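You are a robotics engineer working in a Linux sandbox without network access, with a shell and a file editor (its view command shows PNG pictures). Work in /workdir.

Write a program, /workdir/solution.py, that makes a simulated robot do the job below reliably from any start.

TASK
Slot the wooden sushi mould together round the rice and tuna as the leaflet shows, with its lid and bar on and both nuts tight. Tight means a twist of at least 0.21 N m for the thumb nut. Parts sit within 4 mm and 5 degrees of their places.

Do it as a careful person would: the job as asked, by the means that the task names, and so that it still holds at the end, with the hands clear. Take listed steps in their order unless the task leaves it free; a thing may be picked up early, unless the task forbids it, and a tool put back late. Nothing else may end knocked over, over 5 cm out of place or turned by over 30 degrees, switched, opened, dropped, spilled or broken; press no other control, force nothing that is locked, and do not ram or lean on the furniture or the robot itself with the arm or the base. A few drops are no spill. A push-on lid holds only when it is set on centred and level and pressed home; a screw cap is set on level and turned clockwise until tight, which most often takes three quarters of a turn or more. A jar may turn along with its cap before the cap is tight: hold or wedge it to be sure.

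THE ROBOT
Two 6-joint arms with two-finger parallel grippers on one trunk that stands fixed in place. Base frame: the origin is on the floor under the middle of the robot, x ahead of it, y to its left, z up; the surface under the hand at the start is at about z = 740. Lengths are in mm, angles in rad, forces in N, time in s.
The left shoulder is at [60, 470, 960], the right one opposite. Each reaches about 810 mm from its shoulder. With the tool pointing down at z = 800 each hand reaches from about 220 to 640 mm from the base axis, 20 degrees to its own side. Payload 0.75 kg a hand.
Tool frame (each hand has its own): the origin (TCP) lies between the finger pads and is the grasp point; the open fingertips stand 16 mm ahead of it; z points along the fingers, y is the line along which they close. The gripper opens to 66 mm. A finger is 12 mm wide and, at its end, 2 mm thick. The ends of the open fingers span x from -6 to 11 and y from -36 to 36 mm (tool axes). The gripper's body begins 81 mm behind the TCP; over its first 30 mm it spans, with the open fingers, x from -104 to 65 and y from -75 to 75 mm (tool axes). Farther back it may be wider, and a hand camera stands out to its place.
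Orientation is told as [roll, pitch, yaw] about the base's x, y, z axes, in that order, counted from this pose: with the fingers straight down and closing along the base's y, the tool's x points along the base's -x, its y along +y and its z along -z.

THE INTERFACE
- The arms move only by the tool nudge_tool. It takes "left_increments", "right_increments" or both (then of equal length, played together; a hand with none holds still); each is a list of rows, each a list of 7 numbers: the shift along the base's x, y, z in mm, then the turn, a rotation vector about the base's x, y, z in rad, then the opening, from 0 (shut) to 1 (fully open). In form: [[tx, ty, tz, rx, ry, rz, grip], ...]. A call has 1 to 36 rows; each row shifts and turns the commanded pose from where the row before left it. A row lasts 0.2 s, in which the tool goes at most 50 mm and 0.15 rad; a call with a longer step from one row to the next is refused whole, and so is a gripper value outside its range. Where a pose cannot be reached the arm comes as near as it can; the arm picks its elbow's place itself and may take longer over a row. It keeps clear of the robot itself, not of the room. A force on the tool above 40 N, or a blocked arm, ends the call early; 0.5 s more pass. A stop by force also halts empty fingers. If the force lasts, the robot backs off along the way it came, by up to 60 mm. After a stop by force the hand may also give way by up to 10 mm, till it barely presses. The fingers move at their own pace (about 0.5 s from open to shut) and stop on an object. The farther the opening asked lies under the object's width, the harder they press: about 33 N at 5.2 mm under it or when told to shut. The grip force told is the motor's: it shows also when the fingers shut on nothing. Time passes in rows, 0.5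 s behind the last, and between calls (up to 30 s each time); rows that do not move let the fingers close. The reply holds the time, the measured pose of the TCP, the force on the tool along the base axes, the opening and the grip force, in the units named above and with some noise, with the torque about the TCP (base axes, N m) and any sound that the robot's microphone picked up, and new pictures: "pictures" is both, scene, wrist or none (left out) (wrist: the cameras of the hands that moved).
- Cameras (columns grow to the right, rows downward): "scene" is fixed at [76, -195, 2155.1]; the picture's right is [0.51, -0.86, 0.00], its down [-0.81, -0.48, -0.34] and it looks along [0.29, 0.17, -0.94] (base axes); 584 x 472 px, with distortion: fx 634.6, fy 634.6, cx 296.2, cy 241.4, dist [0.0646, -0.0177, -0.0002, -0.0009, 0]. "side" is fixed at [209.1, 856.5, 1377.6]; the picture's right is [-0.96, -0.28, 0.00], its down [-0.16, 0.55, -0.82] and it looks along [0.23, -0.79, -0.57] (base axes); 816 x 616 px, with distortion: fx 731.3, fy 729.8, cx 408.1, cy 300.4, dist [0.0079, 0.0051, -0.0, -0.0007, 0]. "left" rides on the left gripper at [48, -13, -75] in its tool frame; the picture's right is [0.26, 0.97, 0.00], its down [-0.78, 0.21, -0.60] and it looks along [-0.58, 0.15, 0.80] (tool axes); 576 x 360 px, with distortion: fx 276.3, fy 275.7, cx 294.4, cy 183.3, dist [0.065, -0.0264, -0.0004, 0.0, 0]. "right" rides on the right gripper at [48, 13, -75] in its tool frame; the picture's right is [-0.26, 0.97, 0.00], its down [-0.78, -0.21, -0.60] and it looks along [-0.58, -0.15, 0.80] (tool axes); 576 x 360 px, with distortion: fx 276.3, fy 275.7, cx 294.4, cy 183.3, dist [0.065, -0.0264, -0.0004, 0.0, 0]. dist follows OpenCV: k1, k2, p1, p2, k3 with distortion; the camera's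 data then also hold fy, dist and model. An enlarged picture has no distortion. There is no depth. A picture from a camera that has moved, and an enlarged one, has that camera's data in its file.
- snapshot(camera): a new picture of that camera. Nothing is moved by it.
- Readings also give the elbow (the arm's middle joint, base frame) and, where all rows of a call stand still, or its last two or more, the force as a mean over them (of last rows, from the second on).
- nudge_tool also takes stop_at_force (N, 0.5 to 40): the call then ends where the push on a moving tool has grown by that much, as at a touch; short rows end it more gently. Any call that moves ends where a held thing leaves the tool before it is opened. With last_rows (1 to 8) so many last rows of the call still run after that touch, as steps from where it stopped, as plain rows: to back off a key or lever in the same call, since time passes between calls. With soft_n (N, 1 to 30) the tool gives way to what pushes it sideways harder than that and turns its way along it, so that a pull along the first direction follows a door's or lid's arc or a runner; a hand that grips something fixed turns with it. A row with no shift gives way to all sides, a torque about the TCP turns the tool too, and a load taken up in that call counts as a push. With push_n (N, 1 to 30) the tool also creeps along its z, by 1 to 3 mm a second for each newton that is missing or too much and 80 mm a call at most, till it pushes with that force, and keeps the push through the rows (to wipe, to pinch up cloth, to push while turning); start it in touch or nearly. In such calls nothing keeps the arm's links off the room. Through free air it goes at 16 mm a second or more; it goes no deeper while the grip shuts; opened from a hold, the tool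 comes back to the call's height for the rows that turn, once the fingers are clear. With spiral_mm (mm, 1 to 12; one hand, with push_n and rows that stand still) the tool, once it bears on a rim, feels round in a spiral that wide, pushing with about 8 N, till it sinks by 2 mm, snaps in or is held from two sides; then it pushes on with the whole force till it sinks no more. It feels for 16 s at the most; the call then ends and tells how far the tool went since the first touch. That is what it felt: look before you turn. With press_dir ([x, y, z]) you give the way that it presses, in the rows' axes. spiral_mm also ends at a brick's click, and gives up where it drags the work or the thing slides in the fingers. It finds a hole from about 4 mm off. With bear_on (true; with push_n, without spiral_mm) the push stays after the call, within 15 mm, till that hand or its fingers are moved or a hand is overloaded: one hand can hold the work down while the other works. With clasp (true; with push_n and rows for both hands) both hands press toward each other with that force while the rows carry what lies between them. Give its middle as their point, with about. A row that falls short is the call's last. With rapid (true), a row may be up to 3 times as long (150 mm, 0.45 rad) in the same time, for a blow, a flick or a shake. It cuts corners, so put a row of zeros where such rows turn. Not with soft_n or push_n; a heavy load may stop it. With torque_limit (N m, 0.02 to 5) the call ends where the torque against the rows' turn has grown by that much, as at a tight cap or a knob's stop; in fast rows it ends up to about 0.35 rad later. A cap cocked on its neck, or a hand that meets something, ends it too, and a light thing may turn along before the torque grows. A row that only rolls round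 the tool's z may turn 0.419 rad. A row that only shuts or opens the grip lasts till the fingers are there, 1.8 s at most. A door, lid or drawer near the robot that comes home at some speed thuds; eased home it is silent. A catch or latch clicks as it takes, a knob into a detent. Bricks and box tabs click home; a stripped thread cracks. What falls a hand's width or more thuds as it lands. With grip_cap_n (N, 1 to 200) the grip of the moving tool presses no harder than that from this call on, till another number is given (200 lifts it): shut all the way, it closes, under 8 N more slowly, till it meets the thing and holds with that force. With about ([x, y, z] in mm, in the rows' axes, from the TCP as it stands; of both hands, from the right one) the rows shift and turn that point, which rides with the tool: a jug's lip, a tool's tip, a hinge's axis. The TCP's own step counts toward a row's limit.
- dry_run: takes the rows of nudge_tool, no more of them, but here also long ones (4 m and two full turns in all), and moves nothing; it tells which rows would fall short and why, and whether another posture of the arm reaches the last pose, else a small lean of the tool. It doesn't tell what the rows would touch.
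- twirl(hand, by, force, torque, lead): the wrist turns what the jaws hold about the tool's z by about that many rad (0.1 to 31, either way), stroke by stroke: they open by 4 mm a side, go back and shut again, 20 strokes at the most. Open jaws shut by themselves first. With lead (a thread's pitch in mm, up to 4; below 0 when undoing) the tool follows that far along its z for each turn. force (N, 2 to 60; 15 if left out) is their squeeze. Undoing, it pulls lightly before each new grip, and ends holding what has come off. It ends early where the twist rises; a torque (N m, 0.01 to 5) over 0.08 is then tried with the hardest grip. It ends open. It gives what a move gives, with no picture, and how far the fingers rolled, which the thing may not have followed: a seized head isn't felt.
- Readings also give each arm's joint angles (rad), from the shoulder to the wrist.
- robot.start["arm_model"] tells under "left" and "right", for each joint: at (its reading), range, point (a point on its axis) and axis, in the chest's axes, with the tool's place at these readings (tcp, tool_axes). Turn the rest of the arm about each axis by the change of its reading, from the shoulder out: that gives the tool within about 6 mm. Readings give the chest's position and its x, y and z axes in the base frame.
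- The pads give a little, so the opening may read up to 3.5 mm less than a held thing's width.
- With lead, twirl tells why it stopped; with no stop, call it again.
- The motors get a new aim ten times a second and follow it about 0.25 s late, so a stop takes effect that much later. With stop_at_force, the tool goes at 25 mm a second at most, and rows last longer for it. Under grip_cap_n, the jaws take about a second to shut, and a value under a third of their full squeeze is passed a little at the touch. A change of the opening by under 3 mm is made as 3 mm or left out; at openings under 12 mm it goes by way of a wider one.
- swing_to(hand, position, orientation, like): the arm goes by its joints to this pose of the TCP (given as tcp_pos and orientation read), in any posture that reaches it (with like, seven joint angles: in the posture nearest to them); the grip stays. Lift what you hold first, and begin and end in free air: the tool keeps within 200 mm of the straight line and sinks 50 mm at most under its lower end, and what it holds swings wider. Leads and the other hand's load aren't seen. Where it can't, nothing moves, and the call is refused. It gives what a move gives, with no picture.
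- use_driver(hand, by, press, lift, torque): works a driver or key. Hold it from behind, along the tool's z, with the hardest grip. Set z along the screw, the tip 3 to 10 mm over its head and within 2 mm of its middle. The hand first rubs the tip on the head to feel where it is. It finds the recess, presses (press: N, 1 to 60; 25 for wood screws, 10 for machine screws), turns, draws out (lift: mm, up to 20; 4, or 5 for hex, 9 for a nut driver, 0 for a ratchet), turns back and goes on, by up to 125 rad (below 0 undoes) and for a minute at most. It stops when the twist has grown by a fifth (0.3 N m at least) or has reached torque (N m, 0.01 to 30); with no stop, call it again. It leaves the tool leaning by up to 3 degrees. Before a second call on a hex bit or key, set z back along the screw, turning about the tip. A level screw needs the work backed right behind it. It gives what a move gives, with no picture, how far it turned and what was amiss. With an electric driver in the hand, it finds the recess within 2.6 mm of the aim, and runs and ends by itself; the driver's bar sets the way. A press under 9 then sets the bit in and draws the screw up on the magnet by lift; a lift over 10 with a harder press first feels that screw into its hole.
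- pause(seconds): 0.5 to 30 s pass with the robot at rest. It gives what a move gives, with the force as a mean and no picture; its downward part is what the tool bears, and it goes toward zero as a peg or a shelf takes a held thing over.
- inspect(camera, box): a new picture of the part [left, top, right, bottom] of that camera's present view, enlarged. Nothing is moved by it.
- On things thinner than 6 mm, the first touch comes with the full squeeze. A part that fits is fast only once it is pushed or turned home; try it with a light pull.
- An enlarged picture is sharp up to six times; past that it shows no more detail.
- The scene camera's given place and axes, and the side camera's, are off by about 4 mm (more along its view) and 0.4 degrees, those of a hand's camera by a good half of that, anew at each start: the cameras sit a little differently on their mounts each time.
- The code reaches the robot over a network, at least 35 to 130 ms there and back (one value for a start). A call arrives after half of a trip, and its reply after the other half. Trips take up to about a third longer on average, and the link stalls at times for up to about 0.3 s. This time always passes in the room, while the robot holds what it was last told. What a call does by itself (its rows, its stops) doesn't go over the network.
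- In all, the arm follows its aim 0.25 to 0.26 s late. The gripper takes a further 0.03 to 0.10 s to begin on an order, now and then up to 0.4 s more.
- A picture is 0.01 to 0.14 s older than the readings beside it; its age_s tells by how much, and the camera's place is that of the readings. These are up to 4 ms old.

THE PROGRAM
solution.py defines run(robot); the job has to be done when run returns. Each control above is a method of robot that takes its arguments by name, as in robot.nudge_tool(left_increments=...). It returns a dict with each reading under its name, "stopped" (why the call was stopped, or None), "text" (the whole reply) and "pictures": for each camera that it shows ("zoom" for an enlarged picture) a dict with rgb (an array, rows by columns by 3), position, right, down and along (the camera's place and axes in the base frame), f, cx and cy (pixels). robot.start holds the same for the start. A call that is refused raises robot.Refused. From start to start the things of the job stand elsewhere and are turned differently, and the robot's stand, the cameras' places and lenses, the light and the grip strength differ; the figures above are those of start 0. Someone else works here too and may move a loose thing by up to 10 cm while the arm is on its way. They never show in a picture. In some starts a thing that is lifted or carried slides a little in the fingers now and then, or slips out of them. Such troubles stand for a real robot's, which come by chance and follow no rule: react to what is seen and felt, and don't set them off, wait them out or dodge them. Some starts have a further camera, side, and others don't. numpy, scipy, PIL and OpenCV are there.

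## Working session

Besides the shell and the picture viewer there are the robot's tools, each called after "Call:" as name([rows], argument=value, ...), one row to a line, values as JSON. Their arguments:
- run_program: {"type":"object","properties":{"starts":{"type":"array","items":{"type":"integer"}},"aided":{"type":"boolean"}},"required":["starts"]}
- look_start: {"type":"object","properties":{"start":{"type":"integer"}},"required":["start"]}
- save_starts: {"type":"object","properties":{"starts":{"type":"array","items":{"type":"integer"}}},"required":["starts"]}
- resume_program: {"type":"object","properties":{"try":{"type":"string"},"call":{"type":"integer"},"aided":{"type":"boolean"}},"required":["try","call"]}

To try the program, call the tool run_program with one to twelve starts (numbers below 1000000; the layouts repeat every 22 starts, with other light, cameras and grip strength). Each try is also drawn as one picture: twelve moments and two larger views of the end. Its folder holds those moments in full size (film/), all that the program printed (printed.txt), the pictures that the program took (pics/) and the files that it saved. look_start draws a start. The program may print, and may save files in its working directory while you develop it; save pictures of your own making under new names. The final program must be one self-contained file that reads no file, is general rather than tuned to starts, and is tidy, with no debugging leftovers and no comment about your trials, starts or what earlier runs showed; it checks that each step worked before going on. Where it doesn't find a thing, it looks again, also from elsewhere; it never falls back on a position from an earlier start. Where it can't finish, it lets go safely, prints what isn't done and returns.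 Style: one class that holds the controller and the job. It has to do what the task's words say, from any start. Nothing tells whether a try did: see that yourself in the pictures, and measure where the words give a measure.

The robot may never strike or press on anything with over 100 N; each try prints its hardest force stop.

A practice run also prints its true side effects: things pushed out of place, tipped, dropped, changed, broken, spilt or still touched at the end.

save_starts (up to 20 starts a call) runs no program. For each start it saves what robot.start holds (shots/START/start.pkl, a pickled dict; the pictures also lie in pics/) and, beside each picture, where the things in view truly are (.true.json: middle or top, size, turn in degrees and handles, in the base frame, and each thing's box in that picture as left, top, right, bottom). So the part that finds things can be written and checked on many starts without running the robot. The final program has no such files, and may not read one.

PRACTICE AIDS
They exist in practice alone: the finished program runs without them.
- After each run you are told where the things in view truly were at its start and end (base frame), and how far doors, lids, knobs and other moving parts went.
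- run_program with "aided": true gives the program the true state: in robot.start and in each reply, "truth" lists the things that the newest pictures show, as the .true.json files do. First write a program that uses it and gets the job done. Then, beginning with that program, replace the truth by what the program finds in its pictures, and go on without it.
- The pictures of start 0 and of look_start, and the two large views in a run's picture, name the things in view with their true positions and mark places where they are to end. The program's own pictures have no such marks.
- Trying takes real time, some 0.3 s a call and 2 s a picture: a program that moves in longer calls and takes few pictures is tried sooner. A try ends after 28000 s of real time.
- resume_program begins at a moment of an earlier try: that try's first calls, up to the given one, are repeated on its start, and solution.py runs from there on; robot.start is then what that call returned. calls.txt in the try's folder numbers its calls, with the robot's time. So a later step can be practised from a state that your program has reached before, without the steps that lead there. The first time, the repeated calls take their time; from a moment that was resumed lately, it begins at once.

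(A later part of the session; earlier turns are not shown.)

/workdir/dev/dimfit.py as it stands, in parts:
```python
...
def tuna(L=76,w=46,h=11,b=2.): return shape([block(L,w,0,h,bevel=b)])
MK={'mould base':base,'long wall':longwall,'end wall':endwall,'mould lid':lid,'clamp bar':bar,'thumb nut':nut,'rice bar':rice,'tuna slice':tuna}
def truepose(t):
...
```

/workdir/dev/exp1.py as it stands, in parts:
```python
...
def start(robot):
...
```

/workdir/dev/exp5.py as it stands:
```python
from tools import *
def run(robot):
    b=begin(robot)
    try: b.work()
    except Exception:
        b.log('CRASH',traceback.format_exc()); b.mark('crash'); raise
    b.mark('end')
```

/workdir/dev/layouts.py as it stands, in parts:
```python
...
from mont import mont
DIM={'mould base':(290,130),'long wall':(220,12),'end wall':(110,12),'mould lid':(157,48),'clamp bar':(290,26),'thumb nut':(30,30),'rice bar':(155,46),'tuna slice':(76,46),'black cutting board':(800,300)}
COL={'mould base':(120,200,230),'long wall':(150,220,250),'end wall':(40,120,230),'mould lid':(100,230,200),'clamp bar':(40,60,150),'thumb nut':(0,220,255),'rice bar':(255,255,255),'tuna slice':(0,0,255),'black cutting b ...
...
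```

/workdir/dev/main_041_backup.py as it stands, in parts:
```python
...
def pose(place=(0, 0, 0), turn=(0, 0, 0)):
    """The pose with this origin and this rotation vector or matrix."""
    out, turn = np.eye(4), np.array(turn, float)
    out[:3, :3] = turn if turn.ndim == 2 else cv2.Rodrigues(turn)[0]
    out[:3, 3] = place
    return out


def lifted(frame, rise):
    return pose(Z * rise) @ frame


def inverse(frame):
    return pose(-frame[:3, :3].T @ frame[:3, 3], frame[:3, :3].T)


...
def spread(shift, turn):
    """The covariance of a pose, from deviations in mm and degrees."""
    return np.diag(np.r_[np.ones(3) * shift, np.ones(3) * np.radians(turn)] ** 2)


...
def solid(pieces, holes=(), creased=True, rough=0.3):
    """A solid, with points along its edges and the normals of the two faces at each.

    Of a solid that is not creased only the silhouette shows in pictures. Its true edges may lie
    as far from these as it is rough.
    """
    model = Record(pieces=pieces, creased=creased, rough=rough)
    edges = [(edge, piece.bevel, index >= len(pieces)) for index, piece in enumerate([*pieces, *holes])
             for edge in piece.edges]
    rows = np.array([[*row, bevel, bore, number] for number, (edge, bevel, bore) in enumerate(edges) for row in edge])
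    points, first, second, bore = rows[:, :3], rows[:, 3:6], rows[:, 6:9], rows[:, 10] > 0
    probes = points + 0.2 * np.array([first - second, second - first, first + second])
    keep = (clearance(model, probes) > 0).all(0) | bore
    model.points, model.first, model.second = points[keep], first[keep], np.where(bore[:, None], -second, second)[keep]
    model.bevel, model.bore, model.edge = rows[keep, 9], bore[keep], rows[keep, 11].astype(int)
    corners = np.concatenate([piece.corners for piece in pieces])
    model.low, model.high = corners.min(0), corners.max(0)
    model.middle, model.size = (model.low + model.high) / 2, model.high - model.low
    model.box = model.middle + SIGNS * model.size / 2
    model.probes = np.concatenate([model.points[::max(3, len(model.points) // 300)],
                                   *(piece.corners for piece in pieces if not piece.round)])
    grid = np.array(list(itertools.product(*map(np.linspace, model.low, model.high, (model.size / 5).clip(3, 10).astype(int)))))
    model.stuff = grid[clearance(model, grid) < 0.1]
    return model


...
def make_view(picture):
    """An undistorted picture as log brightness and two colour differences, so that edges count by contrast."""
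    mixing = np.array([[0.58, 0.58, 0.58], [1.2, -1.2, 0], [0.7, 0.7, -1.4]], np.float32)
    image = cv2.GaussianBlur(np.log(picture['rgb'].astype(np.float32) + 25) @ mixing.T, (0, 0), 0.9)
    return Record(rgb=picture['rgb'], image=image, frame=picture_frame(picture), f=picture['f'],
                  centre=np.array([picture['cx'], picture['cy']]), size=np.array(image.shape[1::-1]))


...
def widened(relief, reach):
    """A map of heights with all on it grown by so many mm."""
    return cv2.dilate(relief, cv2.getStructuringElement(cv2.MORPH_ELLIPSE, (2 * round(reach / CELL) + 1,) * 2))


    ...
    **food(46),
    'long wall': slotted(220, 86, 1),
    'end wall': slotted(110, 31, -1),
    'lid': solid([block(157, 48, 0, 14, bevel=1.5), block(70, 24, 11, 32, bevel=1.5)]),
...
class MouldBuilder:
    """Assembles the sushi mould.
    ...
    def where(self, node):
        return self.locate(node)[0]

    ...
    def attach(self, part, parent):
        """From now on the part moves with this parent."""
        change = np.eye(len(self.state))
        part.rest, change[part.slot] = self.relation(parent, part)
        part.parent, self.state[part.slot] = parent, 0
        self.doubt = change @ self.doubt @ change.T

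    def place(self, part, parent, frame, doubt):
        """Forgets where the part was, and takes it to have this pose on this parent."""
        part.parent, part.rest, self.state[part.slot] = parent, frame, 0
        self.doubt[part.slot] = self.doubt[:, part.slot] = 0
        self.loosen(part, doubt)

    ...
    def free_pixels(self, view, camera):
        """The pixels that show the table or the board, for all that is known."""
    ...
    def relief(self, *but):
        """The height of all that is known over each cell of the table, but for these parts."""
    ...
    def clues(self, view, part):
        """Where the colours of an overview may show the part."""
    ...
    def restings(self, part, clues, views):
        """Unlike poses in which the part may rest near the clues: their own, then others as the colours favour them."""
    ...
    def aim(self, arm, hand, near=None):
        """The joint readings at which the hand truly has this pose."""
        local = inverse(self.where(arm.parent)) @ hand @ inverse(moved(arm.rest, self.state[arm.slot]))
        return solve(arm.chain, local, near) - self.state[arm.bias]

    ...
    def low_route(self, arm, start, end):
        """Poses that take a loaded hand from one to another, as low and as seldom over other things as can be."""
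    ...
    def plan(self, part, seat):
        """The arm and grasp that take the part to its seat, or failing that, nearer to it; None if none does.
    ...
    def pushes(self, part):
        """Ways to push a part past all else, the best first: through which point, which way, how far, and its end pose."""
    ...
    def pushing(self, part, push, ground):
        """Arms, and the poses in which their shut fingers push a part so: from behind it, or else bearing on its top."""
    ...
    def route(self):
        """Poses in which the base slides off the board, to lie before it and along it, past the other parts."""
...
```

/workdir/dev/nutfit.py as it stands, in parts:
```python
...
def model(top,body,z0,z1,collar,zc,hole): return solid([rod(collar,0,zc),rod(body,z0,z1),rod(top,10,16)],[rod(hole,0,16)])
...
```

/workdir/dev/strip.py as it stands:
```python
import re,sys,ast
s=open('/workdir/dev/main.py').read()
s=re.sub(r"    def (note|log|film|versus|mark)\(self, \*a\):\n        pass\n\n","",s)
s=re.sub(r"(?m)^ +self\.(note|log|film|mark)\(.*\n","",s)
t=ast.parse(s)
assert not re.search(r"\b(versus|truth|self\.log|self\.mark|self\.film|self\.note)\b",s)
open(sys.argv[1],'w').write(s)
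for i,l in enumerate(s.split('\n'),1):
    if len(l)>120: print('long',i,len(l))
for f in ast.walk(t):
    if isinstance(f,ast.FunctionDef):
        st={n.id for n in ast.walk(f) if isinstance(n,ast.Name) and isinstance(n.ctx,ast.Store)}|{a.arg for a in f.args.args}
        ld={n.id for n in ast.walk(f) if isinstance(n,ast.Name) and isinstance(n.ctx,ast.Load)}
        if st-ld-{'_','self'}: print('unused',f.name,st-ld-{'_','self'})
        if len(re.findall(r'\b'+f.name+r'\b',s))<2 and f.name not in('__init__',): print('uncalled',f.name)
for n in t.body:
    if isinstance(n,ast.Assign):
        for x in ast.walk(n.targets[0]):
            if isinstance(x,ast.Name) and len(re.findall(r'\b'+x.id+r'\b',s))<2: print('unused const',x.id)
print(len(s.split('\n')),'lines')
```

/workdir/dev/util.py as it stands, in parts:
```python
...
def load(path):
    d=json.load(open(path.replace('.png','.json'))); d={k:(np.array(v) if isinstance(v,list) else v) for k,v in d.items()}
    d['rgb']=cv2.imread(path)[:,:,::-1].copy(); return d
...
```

```bash
cd /workdir/dev; cat > /tmp/cmp.py <<'E'
import sys,pickle,json,importlib.util,types,itertools,numpy as np
def mod(p):
    s=importlib.util.spec_from_file_location('m'+str(abs(hash(p))),p); m=importlib.util.module_from_spec(s); s.loader.exec_module(m); return m
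KIND={'mould base':'base','rice bar':'rice','tuna slice':'tuna','long wall':'long wall','end wall':'end wall','mould lid':'lid','clamp bar':'bar','thumb nut':'nut','black cutting board':'board'}
M=[mod('/workdir/dev/main_041_backup.py'),mod('/workdir/solution.py')]
for n in (0,5,7,21):
  out=[]
  for m in M:
    st=pickle.load(open(f'/workdir/shots/{n}/start.pkl','rb')); T=json.load(open(f'/workdir/shots/{n}/pics/000_scene.true.json'))
    T=T if isinstance(T,list) else T.get('things',T)
    b=m.MouldBuilder(types.SimpleNamespace(start=st))
    for t in sorted([t for t in T if t['name'] in KIND],key=lambda t:list(m.LOOKS).index(KIND[t['name']])):
        k=KIND[t['name']]; p=next(p for p in b.lost if p.name==k); yaw=np.radians(t['yaw'])
        if k=='board' and np.sin(yaw)>0: yaw+=np.pi
        F=m.pose(t['centre'],[0,0,yaw])@m.pose(-p.model.middle)
        if k=='board': F[2,3]=740; b.place(p,None,F,m.spread(1,.1))
        else: b.place(p,b.board,m.inverse(b.where(b.board))@F,m.spread(1,.1))
        b.lost.remove(p); b.parts.append(p)
    r=b.route(); o={'route':np.array(r)[[4,8,16],:3,3]}
    b.random=np.random.default_rng(1)
    rice=next(p for p in b.parts if p.name=='lid')
    b.place(b.base,b.board,m.inverse(b.where(b.board))@m.pose((290,-25,740),(0,0,np.pi/2)),m.spread(1,.1))
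    seat=next(s for s in m.SEATS if s.kind=='lid'); pl=b.plan(rice,seat)
    o['plan']=pl[1].square if pl else np.zeros(1)
    view=m.make_view(st['pictures']['scene']); view.frame=b.where(b.scene); view.free=b.free_pixels(view,b.scene)*0+1
    cl=b.clues(view,rice); o['clues']=np.array([c.score for c in cl])
    o['rest']=np.array(list(itertools.islice(b.restings(rice,cl,[view]),12)))
    ps=b.pushes(rice); o['push']=np.array([p.end for p in ps[:5]])
    o['pushing']=np.array([h[0] for a,h in itertools.islice(b.pushing(rice,ps[0],m.widened(b.relief(rice),8)),2)])
    if pl:
        arm=pl[0]; hand=b.where(rice)@pl[1].square; arm.angles=b.aim(arm,hand); arm.held=rice; b.attach(rice,arm)
        o['low']=np.array(b.low_route(arm,hand,m.lifted(b.where(b.base)@seat.goal,40)@pl[1].square))
    out.append(o)
  print(n,{k:(round(float(np.abs(out[0][k]-out[1][k]).max(initial=0)),6) if out[0][k].shape==out[1][k].shape else 'shape') for k in out[0]})
E
python /tmp/cmp.py
```

```text
0 {'route': 9.102554, 'plan': 0.0, 'clues': 0.0, 'rest': 0.0, 'push': 0.0, 'pushing': 0.0, 'low': 0.0}
5 {'route': 0.0, 'plan': 0.0, 'clues': 0.0, 'rest': 0.0, 'push': 0.0, 'pushing': 0.0, 'low': 0.0}
7 {'route': 0.0, 'plan': 0.0, 'clues': 0.0, 'rest': 0.0, 'push': 0.0, 'pushing': 0.0, 'low': 0.0}
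21 {'route': 0.0, 'plan': 0.0, 'clues': 0.0, 'rest': 0.0, 'push': 0.0, 'pushing': 0.0, 'low': 0.0}
```

```bash
cd /workdir
sync
```

```text
(no output)
```

Call:
run_program(starts=[200,201,202,203,204,205,206,207,208,209,210,211])

```text
start 200: the program ran to its end; ended at 1967 s after 960 calls; force stops 0; side effects: none; picture: runs/042_start200/film.png
truly, at the start (base frame, mm): mould base middle [348.0, -79.0, 815.0], turned 1.0 degrees; rice bar middle [276.0, 329.0, 752.0], turned -138.0 degrees; tuna slice middle [514.0, 435.0, 749.0], turned 0.0 degrees; tuna slice middle [499.0, 289.0, 754.0], turned -56.0 degrees; long wall middle [387.0, -269.0, 774.0], turned -90.0 degrees; long wall middle [442.0, -269.0, 774.0], turned -90.0 degrees; end wall middle [502.0, -224.0, 774.0], turned -90.0 degrees; end wall middle [557.0, -224.0, 774.0], turned -90.0 degrees; mould lid middle [646.0, 331.0, 765.0], turned -14.0 degrees; clamp bar middle [562.0, 11.0, 756.0], turned -90.0 degrees; thumb nut middle [334.0, -194.0, 754.0], turned -83.0 degrees; thumb nut middle [509.0, -377.0, 757.0], turned 58.0 degrees; black cutting board middle [502.0, 11.0, 748.0], turned -90.0 degrees
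truly, at the end (base frame, mm): mould base middle [276.0, -23.0, 806.0], turned 90.0 degrees; rice bar middle [275.0, -23.0, 780.0], turned -90.0 degrees; tuna slice middle [276.0, -61.0, 797.0], turned 90.0 degrees; tuna slice middle [276.0, 15.0, 797.0], turned 90.0 degrees; long wall middle [245.0, -22.0, 785.0], turned 90.0 degrees; long wall middle [307.0, -23.0, 785.0], turned 90.0 degrees; end wall middle [276.0, -109.0, 785.0], turned 180.0 degrees; end wall middle [276.0, 63.0, 785.0], turned 179.0 degrees; mould lid middle [276.0, -23.0, 819.0], turned -90.0 degrees; clamp bar middle [276.0, -23.0, 843.0], turned -90.0 degrees; thumb nut middle [275.0, -149.0, 858.0], turned 79.0 degrees; thumb nut middle [277.0, 103.0, 858.0], turned 144.0 degrees
Setback: the fingers do not get round the tuna.
The mould is together and both nuts are tight.

start 201: the program ran to its end; ended at 1826 s after 897 calls; force stops 0; side effects: none; picture: runs/042_start201/film.png
truly, at the start (base frame, mm): mould base middle [349.0, 108.0, 814.0], turned -139.0 degrees; rice bar middle [344.0, 448.0, 759.0], turned 60.0 degrees; tuna slice middle [423.0, 313.0, 754.0], turned 99.0 degrees; tuna slice middle [492.0, 346.0, 754.0], turned -90.0 degrees; long wall middle [392.0, -160.0, 774.0], turned -90.0 degrees; long wall middle [447.0, -160.0, 774.0], turned -90.0 degrees; end wall middle [507.0, -115.0, 774.0], turned -90.0 degrees; end wall middle [562.0, -115.0, 774.0], turned -90.0 degrees; mould lid middle [590.0, 466.0, 765.0], turned -108.0 degrees; clamp bar middle [567.0, 120.0, 756.0], turned -90.0 degrees; thumb nut middle [535.0, -216.0, 757.0], turned 58.0 degrees; thumb nut middle [640.0, -315.0, 748.0], turned 12.0 degrees; black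 cutting board middle [507.0, 120.0, 748.0], turned -90.0 degrees
truly, at the end (base frame, mm): mould base middle [277.0, -24.0, 806.0], turned -90.0 degrees; rice bar middle [277.0, -23.0, 780.0], turned 89.0 degrees; tuna slice middle [278.0, 15.0, 797.0], turned -91.0 degrees; tuna slice middle [277.0, -61.0, 797.0], turned 89.0 degrees; long wall middle [246.0, -24.0, 785.0], turned 90.0 degrees; long wall middle [308.0, -24.0, 785.0], turned 89.0 degrees; end wall middle [276.0, -110.0, 785.0], turned 180.0 degrees; end wall middle [278.0, 62.0, 785.0], turned 180.0 degrees; mould lid middle [276.0, -23.0, 819.0], turned 90.0 degrees; clamp bar middle [277.0, -24.0, 843.0], turned -90.0 degrees; thumb nut middle [277.0, -150.0, 858.0], turned 145.0 degrees; thumb nut middle [277.0, 102.0, 858.0], turned 97.0 degrees
Setback: the bar is not where it was.
The mould is together and both nuts are tight.

start 202: the program ran to its end; ended at 1714 s after 874 calls; force stops 0; side effects: none; picture: runs/042_start202/film.png
truly, at the start (base frame, mm): mould base middle [350.0, 119.0, 815.0], turned -137.0 degrees; rice bar middle [368.0, 423.0, 761.0], turned 48.0 degrees; tuna slice middle [494.0, 447.0, 754.0], turned -92.0 degrees; tuna slice middle [543.0, 345.0, 754.0], turned -131.0 degrees; long wall middle [371.0, -163.0, 774.0], turned -92.0 degrees; long wall middle [426.0, -165.0, 774.0], turned -92.0 degrees; end wall middle [487.0, -122.0, 774.0], turned -92.0 degrees; end wall middle [542.0, -124.0, 774.0], turned -92.0 degrees; mould lid middle [626.0, 440.0, 765.0], turned -14.0 degrees; clamp bar middle [620.0, -73.0, 756.0], turned -84.0 degrees; thumb nut middle [613.0, -289.0, 757.0], turned -6.0 degrees; thumb nut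 middle [501.0, -216.0, 757.0], turned -129.0 degrees; black cutting board middle [496.0, 113.0, 748.0], turned -92.0 degrees; sushi mould leaflet middle [780.0, 110.0, 873.0], turned -90.0 degrees
truly, at the end (base frame, mm): mould base middle [261.0, -18.0, 806.0], turned -92.0 degrees; rice bar middle [262.0, -17.0, 780.0], turned 88.0 degrees; tuna slice middle [260.0, -56.0, 797.0], turned 88.0 degrees; tuna slice middle [263.0, 21.0, 797.0], turned -92.0 degrees; long wall middle [230.0, -17.0, 785.0], turned -92.0 degrees; long wall middle [292.0, -19.0, 785.0], turned 88.0 degrees; end wall middle [258.0, -104.0, 785.0], turned 178.0 degrees; end wall middle [265.0, 68.0, 785.0], turned 177.0 degrees; mould lid middle [261.0, -18.0, 819.0], turned -92.0 degrees; clamp bar middle [261.0, -18.0, 843.0], turned 88.0 degrees; thumb nut middle [265.0, 108.0, 858.0], turned 70.0 degrees; thumb nut middle [257.0, -144.0, 858.0], turned -47.0 degrees
Setback: the nut has slipped from the fingers.
The mould is together and both nuts are tight.

start 203: the program ran to its end; ended at 1692 s after 851 calls; force stops 0; side effects: none; picture: runs/042_start203/film.png
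truly, at the start (base frame, mm): mould base middle [398.0, 27.0, 815.0], turned -93.0 degrees; rice bar middle [348.0, 354.0, 761.0], turned 137.0 degrees; tuna slice middle [488.0, 412.0, 754.0], turned -24.0 degrees; tuna slice middle [486.0, 235.0, 754.0], turned 29.0 degrees; long wall middle [372.0, -257.0, 774.0], turned -91.0 degrees; long wall middle [427.0, -258.0, 774.0], turned -91.0 degrees; end wall middle [488.0, -214.0, 774.0], turned -91.0 degrees; end wall middle [543.0, -215.0, 774.0], turned -91.0 degrees; mould lid middle [642.0, 298.0, 765.0], turned -21.0 degrees; clamp bar middle [552.0, 20.0, 756.0], turned -91.0 degrees; thumb nut middle [588.0, -249.0, 757.0], turned 87.0 degrees; thumb nut middle [511.0, -318.0, 757.0], turned 163.0 degrees; black cutting board middle [492.0, 21.0, 748.0], turned -91.0 degrees
truly, at the end (base frame, mm): mould base middle [263.0, -29.0, 806.0], turned -90.0 degrees; rice bar middle [263.0, -29.0, 780.0], turned -90.0 degrees; tuna slice middle [263.0, -68.0, 797.0], turned 90.0 degrees; tuna slice middle [264.0, 10.0, 797.0], turned 90.0 degrees; long wall middle [233.0, -29.0, 785.0], turned 90.0 degrees; long wall middle [294.0, -29.0, 785.0], turned 90.0 degrees; end wall middle [263.0, -115.0, 785.0], turned 180.0 degrees; end wall middle [264.0, 57.0, 785.0], turned -180.0 degrees; mould lid middle [263.0, -30.0, 819.0], turned -90.0 degrees; clamp bar middle [263.0, -29.0, 843.0], turned -90.0 degrees; thumb nut middle [264.0, 97.0, 858.0], turned 173.0 degrees; thumb nut middle [263.0, -155.0, 858.0], turned -112.0 degrees
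Setback: the tuna is not where it was.
The mould is together and both nuts are tight.

start 204: the program ran to its end; ended at 2360 s after 1210 calls; force stops 0; side effects: none; picture: runs/042_start204/film.png
truly, at the start (base frame, mm): mould base middle [396.0, 139.0, 815.0], turned -154.0 degrees; rice bar middle [336.0, 437.0, 760.0], turned -6.0 degrees; tuna slice middle [659.0, 385.0, 752.0], turned -94.0 degrees; tuna slice middle [390.0, 308.0, 754.0], turned 16.0 degrees; long wall middle [398.0, -173.0, 774.0], turned -89.0 degrees; long wall middle [453.0, -172.0, 774.0], turned -89.0 degrees; end wall middle [512.0, -125.0, 774.0], turned -89.0 degrees; end wall middle [567.0, -124.0, 774.0], turned -89.0 degrees; mould lid middle [511.0, 473.0, 765.0], turned -121.0 degrees; clamp bar middle [631.0, 100.0, 756.0], turned 90.0 degrees; thumb nut middle [583.0, -249.0, 757.0], turned -109.0 degrees; thumb nut middle [658.0, -142.0, 757.0], turned 1.0 degrees; black cutting board middle [507.0, 109.0, 748.0], turned -89.0 degrees
truly, at the end (base frame, mm): mould base middle [281.0, -22.0, 806.0], turned -89.0 degrees; rice bar middle [281.0, -25.0, 780.0], turned 91.0 degrees; tuna slice middle [282.0, -61.0, 797.0], turned -89.0 degrees; tuna slice middle [281.0, 16.0, 797.0], turned -89.0 degrees; long wall middle [250.0, -23.0, 785.0], turned 91.0 degrees; long wall middle [312.0, -22.0, 785.0], turned -89.0 degrees; end wall middle [283.0, -108.0, 785.0], turned -179.0 degrees; end wall middle [280.0, 64.0, 785.0], turned -179.0 degrees; mould lid middle [281.0, -22.0, 819.0], turned -89.0 degrees; clamp bar middle [281.0, -22.0, 843.0], turned 91.0 degrees; thumb nut middle [284.0, -148.0, 858.0], turned -20.0 degrees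; thumb nut middle [279.0, 104.0, 858.0], turned 85.0 degrees
Setback: the fingers do not get round the bar.
Setback: the nut does not get tight.
The mould is together and both nuts are tight.

start 205: the program ran to its end; ended at 1862 s after 945 calls; force stops 0; side effects: none; picture: runs/042_start205/film.png
truly, at the start (base frame, mm): mould base middle [452.0, 20.0, 815.0], turned -90.0 degrees; rice bar middle [362.0, 347.0, 761.0], turned -50.0 degrees; tuna slice middle [499.0, 392.0, 754.0], turned 162.0 degrees; tuna slice middle [460.0, 220.0, 754.0], turned 1.0 degrees; long wall middle [392.0, -260.0, 774.0], turned -90.0 degrees; long wall middle [447.0, -260.0, 774.0], turned -90.0 degrees; end wall middle [507.0, -215.0, 774.0], turned -90.0 degrees; end wall middle [562.0, -215.0, 774.0], turned -90.0 degrees; mould lid middle [608.0, 273.0, 765.0], turned -112.0 degrees; clamp bar middle [567.0, 20.0, 756.0], turned -90.0 degrees; thumb nut middle [578.0, -313.0, 757.0], turned -77.0 degrees; thumb nut middle [585.0, -423.0, 748.0], turned 110.0 degrees; black cutting board middle [507.0, 20.0, 748.0], turned -90.0 degrees
truly, at the end (base frame, mm): mould base middle [276.0, -24.0, 806.0], turned -90.0 degrees; rice bar middle [277.0, -23.0, 780.0], turned 90.0 degrees; tuna slice middle [277.0, -63.0, 797.0], turned 90.0 degrees; tuna slice middle [277.0, 13.0, 797.0], turned 90.0 degrees; long wall middle [246.0, -24.0, 785.0], turned 90.0 degrees; long wall middle [307.0, -24.0, 785.0], turned -90.0 degrees; end wall middle [277.0, -110.0, 785.0], turned -180.0 degrees; end wall middle [276.0, 62.0, 785.0], turned -180.0 degrees; mould lid middle [277.0, -24.0, 819.0], turned 90.0 degrees; clamp bar middle [276.0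, -24.0, 843.0], turned -89.0 degrees; thumb nut middle [277.0, -150.0, 858.0], turned 9.0 degrees; thumb nut middle [276.0, 102.0, 858.0], turned -165.0 degrees
Setback: the rice has slipped from the fingers.
Setback: the tuna has slipped from the fingers.
Setback: the tuna is not where it was.
The mould is together and both nuts are tight.

start 206: the program ran to its end; ended at 1665 s after 809 calls; force stops 0; side effects: none; picture: runs/042_start206/film.png
truly, at the start (base frame, mm): mould base middle [419.0, 37.0, 815.0], turned 105.0 degrees; rice bar middle [432.0, 462.0, 752.0], turned 169.0 degrees; tuna slice middle [570.0, 251.0, 754.0], turned 7.0 degrees; tuna slice middle [473.0, 293.0, 754.0], turned 86.0 degrees; long wall middle [392.0, -260.0, 774.0], turned -90.0 degrees; long wall middle [447.0, -260.0, 774.0], turned -90.0 degrees; end wall middle [507.0, -215.0, 774.0], turned -90.0 degrees; end wall middle [562.0, -215.0, 774.0], turned -90.0 degrees; mould lid middle [579.0, 374.0, 765.0], turned 89.0 degrees; clamp bar middle [567.0, 20.0, 756.0], turned -90.0 degrees; thumb nut middle [627.0, -291.0, 757.0], turned -18.0 degrees; thumb nut middle [519.0, -418.0, 748.0], turned -67.0 degrees; black cutting board middle [507.0, 20.0, 748.0], turned -90.0 degrees
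truly, at the end (base frame, mm): mould base middle [279.0, -24.0, 806.0], turned 91.0 degrees; rice bar middle [278.0, -25.0, 780.0], turned 91.0 degrees; tuna slice middle [279.0, -62.0, 797.0], turned -89.0 degrees; tuna slice middle [278.0, 14.0, 797.0], turned -89.0 degrees; long wall middle [248.0, -25.0, 785.0], turned 91.0 degrees; long wall middle [310.0, -23.0, 785.0], turned -89.0 degrees; end wall middle [280.0, -110.0, 785.0], turned -179.0 degrees; end wall middle [277.0, 62.0, 785.0], turned -179.0 degrees; mould lid middle [278.0, -24.0, 819.0], turned 91.0 degrees; clamp bar middle [279.0, -24.0, 843.0], turned -89.0 degrees; thumb nut middle [276.0, 102.0, 858.0], turned 70.0 degrees; thumb nut middle [281.0, -150.0, 858.0], turned 21.0 degrees
The mould is together and both nuts are tight.

start 207: the program ran to its end; ended at 2445 s after 1214 calls; force stops 0; side effects: none; picture: runs/042_start207/film.png
truly, at the start (base frame, mm): mould base middle [452.0, 70.0, 815.0], turned -90.0 degrees; rice bar middle [366.0, 379.0, 761.0], turned 59.0 degrees; tuna slice middle [490.0, 353.0, 754.0], turned 1.0 degrees; tuna slice middle [345.0, 240.0, 752.0], turned -86.0 degrees; long wall middle [392.0, -210.0, 774.0], turned -90.0 degrees; long wall middle [447.0, -210.0, 774.0], turned -90.0 degrees; end wall middle [507.0, -165.0, 774.0], turned -90.0 degrees; end wall middle [562.0, -165.0, 774.0], turned -90.0 degrees; mould lid middle [556.0, 430.0, 765.0], turned 179.0 degrees; clamp bar middle [616.0, 100.0, 756.0], turned 106.0 degrees; thumb nut middle [501.0, -373.0, 748.0], turned -113.0 degrees; thumb nut middle [668.0, -202.0, 753.0], turned 56.0 degrees; black cutting board middle [507.0, 70.0, 748.0], turned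 -90.0 degrees
truly, at the end (base frame, mm): mould base middle [278.0, 1.0, 806.0], turned -91.0 degrees; rice bar middle [278.0, 1.0, 780.0], turned 89.0 degrees; tuna slice middle [278.0, 38.0, 797.0], turned 89.0 degrees; tuna slice middle [277.0, -38.0, 797.0], turned -91.0 degrees; long wall middle [247.0, 2.0, 785.0], turned 89.0 degrees; long wall middle [309.0, 1.0, 785.0], turned -91.0 degrees; end wall middle [277.0, -85.0, 785.0], turned 179.0 degrees; end wall middle [279.0, 87.0, 785.0], turned 179.0 degrees; mould lid middle [277.0, 2.0, 819.0], turned 89.0 degrees; clamp bar middle [277.0, 1.0, 843.0], turned 89.0 degrees; thumb nut middle [280.0, 127.0, 858.0], turned -149.0 degrees; thumb nut middle [276.0, -125.0, 858.0], turned -119.0 degrees
Setback: the tuna is not where it was.
Setback: the tuna has slipped from the fingers.
Setback: the nut has slipped from the fingers.
Setback: the nut does not get tight.
Setback: the nut is not where it was.
The mould is together and both nuts are tight.

start 208: the program ran to its end; ended at 1925 s after 935 calls; force stops 0; side effects: none; picture: runs/042_start208/film.png
truly, at the start (base frame, mm): mould base middle [359.0, 142.0, 815.0], turned -4.0 degrees; rice bar middle [478.0, 531.0, 759.0], turned -44.0 degrees; tuna slice middle [665.0, 392.0, 754.0], turned -55.0 degrees; tuna slice middle [347.0, 296.0, 753.0], turned -38.0 degrees; long wall middle [384.0, -164.0, 774.0], turned -91.0 degrees; long wall middle [439.0, -166.0, 774.0], turned -91.0 degrees; end wall middle [500.0, -122.0, 774.0], turned -91.0 degrees; end wall middle [555.0, -123.0, 774.0], turned -91.0 degrees; mould lid middle [585.0, 392.0, 765.0], turned -91.0 degrees; clamp bar middle [565.0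, 112.0, 756.0], turned -91.0 degrees; thumb nut middle [605.0, -146.0, 757.0], turned 27.0 degrees; thumb nut middle [625.0, -199.0, 757.0], turned -157.0 degrees; black cutting board middle [505.0, 113.0, 748.0], turned -91.0 degrees
truly, at the end (base frame, mm): mould base middle [275.0, -28.0, 806.0], turned 90.0 degrees; rice bar middle [275.0, -29.0, 780.0], turned -90.0 degrees; tuna slice middle [276.0, -66.0, 797.0], turned -90.0 degrees; tuna slice middle [276.0, 11.0, 797.0], turned 89.0 degrees; long wall middle [244.0, -28.0, 785.0], turned 89.0 degrees; long wall middle [306.0, -29.0, 785.0], turned 89.0 degrees; end wall middle [274.0, -114.0, 785.0], turned 180.0 degrees; end wall middle [276.0, 58.0, 785.0], turned 179.0 degrees; mould lid middle [275.0, -28.0, 819.0], turned -90.0 degrees; clamp bar middle [275.0, -28.0, 843.0], turned -91.0 degrees; thumb nut middle [274.0, -154.0, 858.0], turned 113.0 degrees; thumb nut middle [276.0, 98.0, 858.0], turned -73.0 degrees
Setback: the lid is not where it was.
The mould is together and both nuts are tight.

start 209: the program ran to its end; ended at 1654 s after 817 calls; force stops 0; side effects: none; picture: runs/042_start209/film.png
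truly, at the start (base frame, mm): mould base middle [361.0, 35.0, 815.0], turned 5.0 degrees; rice bar middle [367.0, 385.0, 761.0], turned 46.0 degrees; tuna slice middle [500.0, 435.0, 754.0], turned -173.0 degrees; tuna slice middle [503.0, 331.0, 754.0], turned 75.0 degrees; long wall middle [392.0, -210.0, 774.0], turned -90.0 degrees; long wall middle [447.0, -210.0, 774.0], turned -90.0 degrees; end wall middle [507.0, -165.0, 774.0], turned -90.0 degrees; end wall middle [562.0, -165.0, 774.0], turned -90.0 degrees; mould lid middle [640.0, 321.0, 765.0], turned -90.0 degrees; clamp bar middle [567.0, 70.0, 756.0], turned -90.0 degrees; thumb nut middle [582.0, -323.0, 757.0], turned -104.0 degrees; thumb nut middle [520.0, -358.0, 748.0], turned -39.0 degrees; black cutting board middle [507.0, 70.0, 748.0], turned -90.0 degrees; sushi mould leaflet middle [780.0, 70.0, 873.0], turned -90.0 degrees
truly, at the end (base frame, mm): mould base middle [275.0, -24.0, 806.0], turned 90.0 degrees; rice bar middle [275.0, -23.0, 780.0], turned -90.0 degrees; tuna slice middle [276.0, -63.0, 797.0], turned -90.0 degrees; tuna slice middle [276.0, 15.0, 797.0], turned 90.0 degrees; long wall middle [245.0, -24.0, 785.0], turned 90.0 degrees; long wall middle [306.0, -24.0, 785.0], turned 90.0 degrees; end wall middle [275.0, -110.0, 785.0], turned -180.0 degrees; end wall middle [276.0, 62.0, 785.0], turned 180.0 degrees; mould lid middle [276.0, -23.0, 819.0], turned -90.0 degrees; clamp bar middle [275.0, -24.0, 843.0], turned -90.0 degrees; thumb nut middle [275.0, 102.0, 858.0], turned -19.0 degrees; thumb nut middle [275.0, -150.0, 858.0], turned 50.0 degrees
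Setback: the lid has slipped from the fingers.
The mould is together and both nuts are tight.

start 210: the program ran to its end; ended at 1695 s after 839 calls; force stops 0; side effects: none; picture: runs/042_start210/film.png
truly, at the start (base frame, mm): mould base middle [369.0, 53.0, 815.0], turned -5.0 degrees; rice bar middle [352.0, 425.0, 760.0], turned 32.0 degrees; tuna slice middle [406.0, 276.0, 754.0], turned 94.0 degrees; tuna slice middle [556.0, 486.0, 752.0], turned 126.0 degrees; long wall middle [392.0, -210.0, 774.0], turned -90.0 degrees; long wall middle [447.0, -210.0, 774.0], turned -90.0 degrees; end wall middle [507.0, -165.0, 774.0], turned -90.0 degrees; end wall middle [562.0, -165.0, 774.0], turned -90.0 degrees; mould lid middle [571.0, 334.0, 765.0], turned 103.0 degrees; clamp bar middle [567.0, 70.0, 756.0], turned -90.0 degrees; thumb nut middle [543.0, -358.0, 748.0], turned 133.0 degrees; thumb nut middle [650.0, -166.0, 757.0], turned -88.0 degrees; black cutting board middle [507.0, 70.0, 748.0], turned -90.0 degrees
truly, at the end (base frame, mm): mould base middle [277.0, -29.0, 806.0], turned 92.0 degrees; rice bar middle [277.0, -29.0, 780.0], turned 92.0 degrees; tuna slice middle [277.0, 10.0, 797.0], turned -89.0 degrees; tuna slice middle [279.0, -67.0, 797.0], turned 91.0 degrees; long wall middle [246.0, -30.0, 785.0], turned 92.0 degrees; long wall middle [308.0, -28.0, 785.0], turned 91.0 degrees; end wall middle [279.0, -115.0, 785.0], turned -178.0 degrees; end wall middle [275.0, 56.0, 785.0], turned -178.0 degrees; mould lid middle [276.0, -30.0, 819.0], turned 92.0 degrees; clamp bar middle [277.0, -29.0, 843.0], turned -88.0 degrees; thumb nut middle [281.0, -155.0, 858.0], turned -141.0 degrees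; thumb nut middle [273.0, 97.0, 858.0], turned 0.0 degrees
The mould is together and both nuts are tight.

start 211: the program ran to its end; ended at 1573 s after 796 calls; force stops 0; side effects: none; picture: runs/042_start211/film.png
truly, at the start (base frame, mm): mould base middle [435.0, 14.0, 815.0], turned -90.0 degrees; rice bar middle [350.0, 334.0, 760.0], turned 14.0 degrees; tuna slice middle [527.0, 217.0, 754.0], turned 15.0 degrees; tuna slice middle [405.0, 232.0, 754.0], turned 156.0 degrees; long wall middle [392.0, -260.0, 774.0], turned -90.0 degrees; long wall middle [447.0, -260.0, 774.0], turned -90.0 degrees; end wall middle [507.0, -215.0, 774.0], turned -90.0 degrees; end wall middle [562.0, -215.0, 774.0], turned -90.0 degrees; mould lid middle [634.0, 315.0, 765.0], turned 176.0 degrees; clamp bar middle [567.0, 20.0, 756.0], turned -90.0 degrees; thumb nut middle [646.0, -319.0, 757.0], turned 10.0 degrees; thumb nut middle [622.0, -369.0, 757.0], turned 176.0 degrees; black cutting board middle [507.0, 20.0, 748.0], turned -90.0 degrees
truly, at the end (base frame, mm): mould base middle [277.0, -22.0, 806.0], turned -90.0 degrees; rice bar middle [277.0, -23.0, 780.0], turned 90.0 degrees; tuna slice middle [278.0, -61.0, 797.0], turned -90.0 degrees; tuna slice middle [278.0, 16.0, 797.0], turned -90.0 degrees; long wall middle [247.0, -22.0, 785.0], turned 90.0 degrees; long wall middle [308.0, -22.0, 785.0], turned -90.0 degrees; end wall middle [277.0, -108.0, 785.0], turned 180.0 degrees; end wall middle [277.0, 64.0, 785.0], turned 180.0 degrees; mould lid middle [277.0, -23.0, 819.0], turned 90.0 degrees; clamp bar middle [277.0, -22.0, 843.0], turned -90.0 degrees; thumb nut middle [278.0, -148.0, 858.0], turned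 95.0 degrees; thumb nut middle [277.0, 104.0, 858.0], turned -102.0 degrees
The mould is together and both nuts are tight.
```

```bash
cd /workdir; ls -la solution.py dev/main.py dev/strip.py dev/exp5.py; ls runs | tail -13; ls runs/042_start204 runs/042_start204/film; ls runs/042_start204/pics | wc -l; head -5 runs/042_start204/calls.txt; cat runs/042_start204/printed.txt
```

```text
-rw-r--r-- 1 agent agent    183 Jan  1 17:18 dev/exp5.py
-rw-r--r-- 1 agent agent 125866 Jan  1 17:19 dev/main.py
-rw-r--r-- 1 agent agent   1112 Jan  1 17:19 dev/strip.py
-rw-r--r-- 1 agent agent 121257 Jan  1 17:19 solution.py
041_start42
042_start200
042_start201
042_start202
042_start203
042_start204
042_start205
042_start206
042_start207
042_start208
042_start209
042_start210
042_start211
runs/042_start204:
calls.txt
film
film.png
pics
printed.txt
solution.py

runs/042_start204/film:
00_0s.png
01_54s.png
02_121s.png
03_200s.png
04_328s.png
05_506s.png
06_830s.png
07_1028s.png
08_1272s.png
09_1564s.png
10_1926s.png
11_2360s.png
732
1 0.8 s swing_to
2 1.6 s swing_to
3 7.1 s nudge_tool
4 11.7 s nudge_tool
5 11.8 s inspect
Setback: the fingers do not get round the bar.
Setback: the nut does not get tight.
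The mould is together and both nuts are tight.
```

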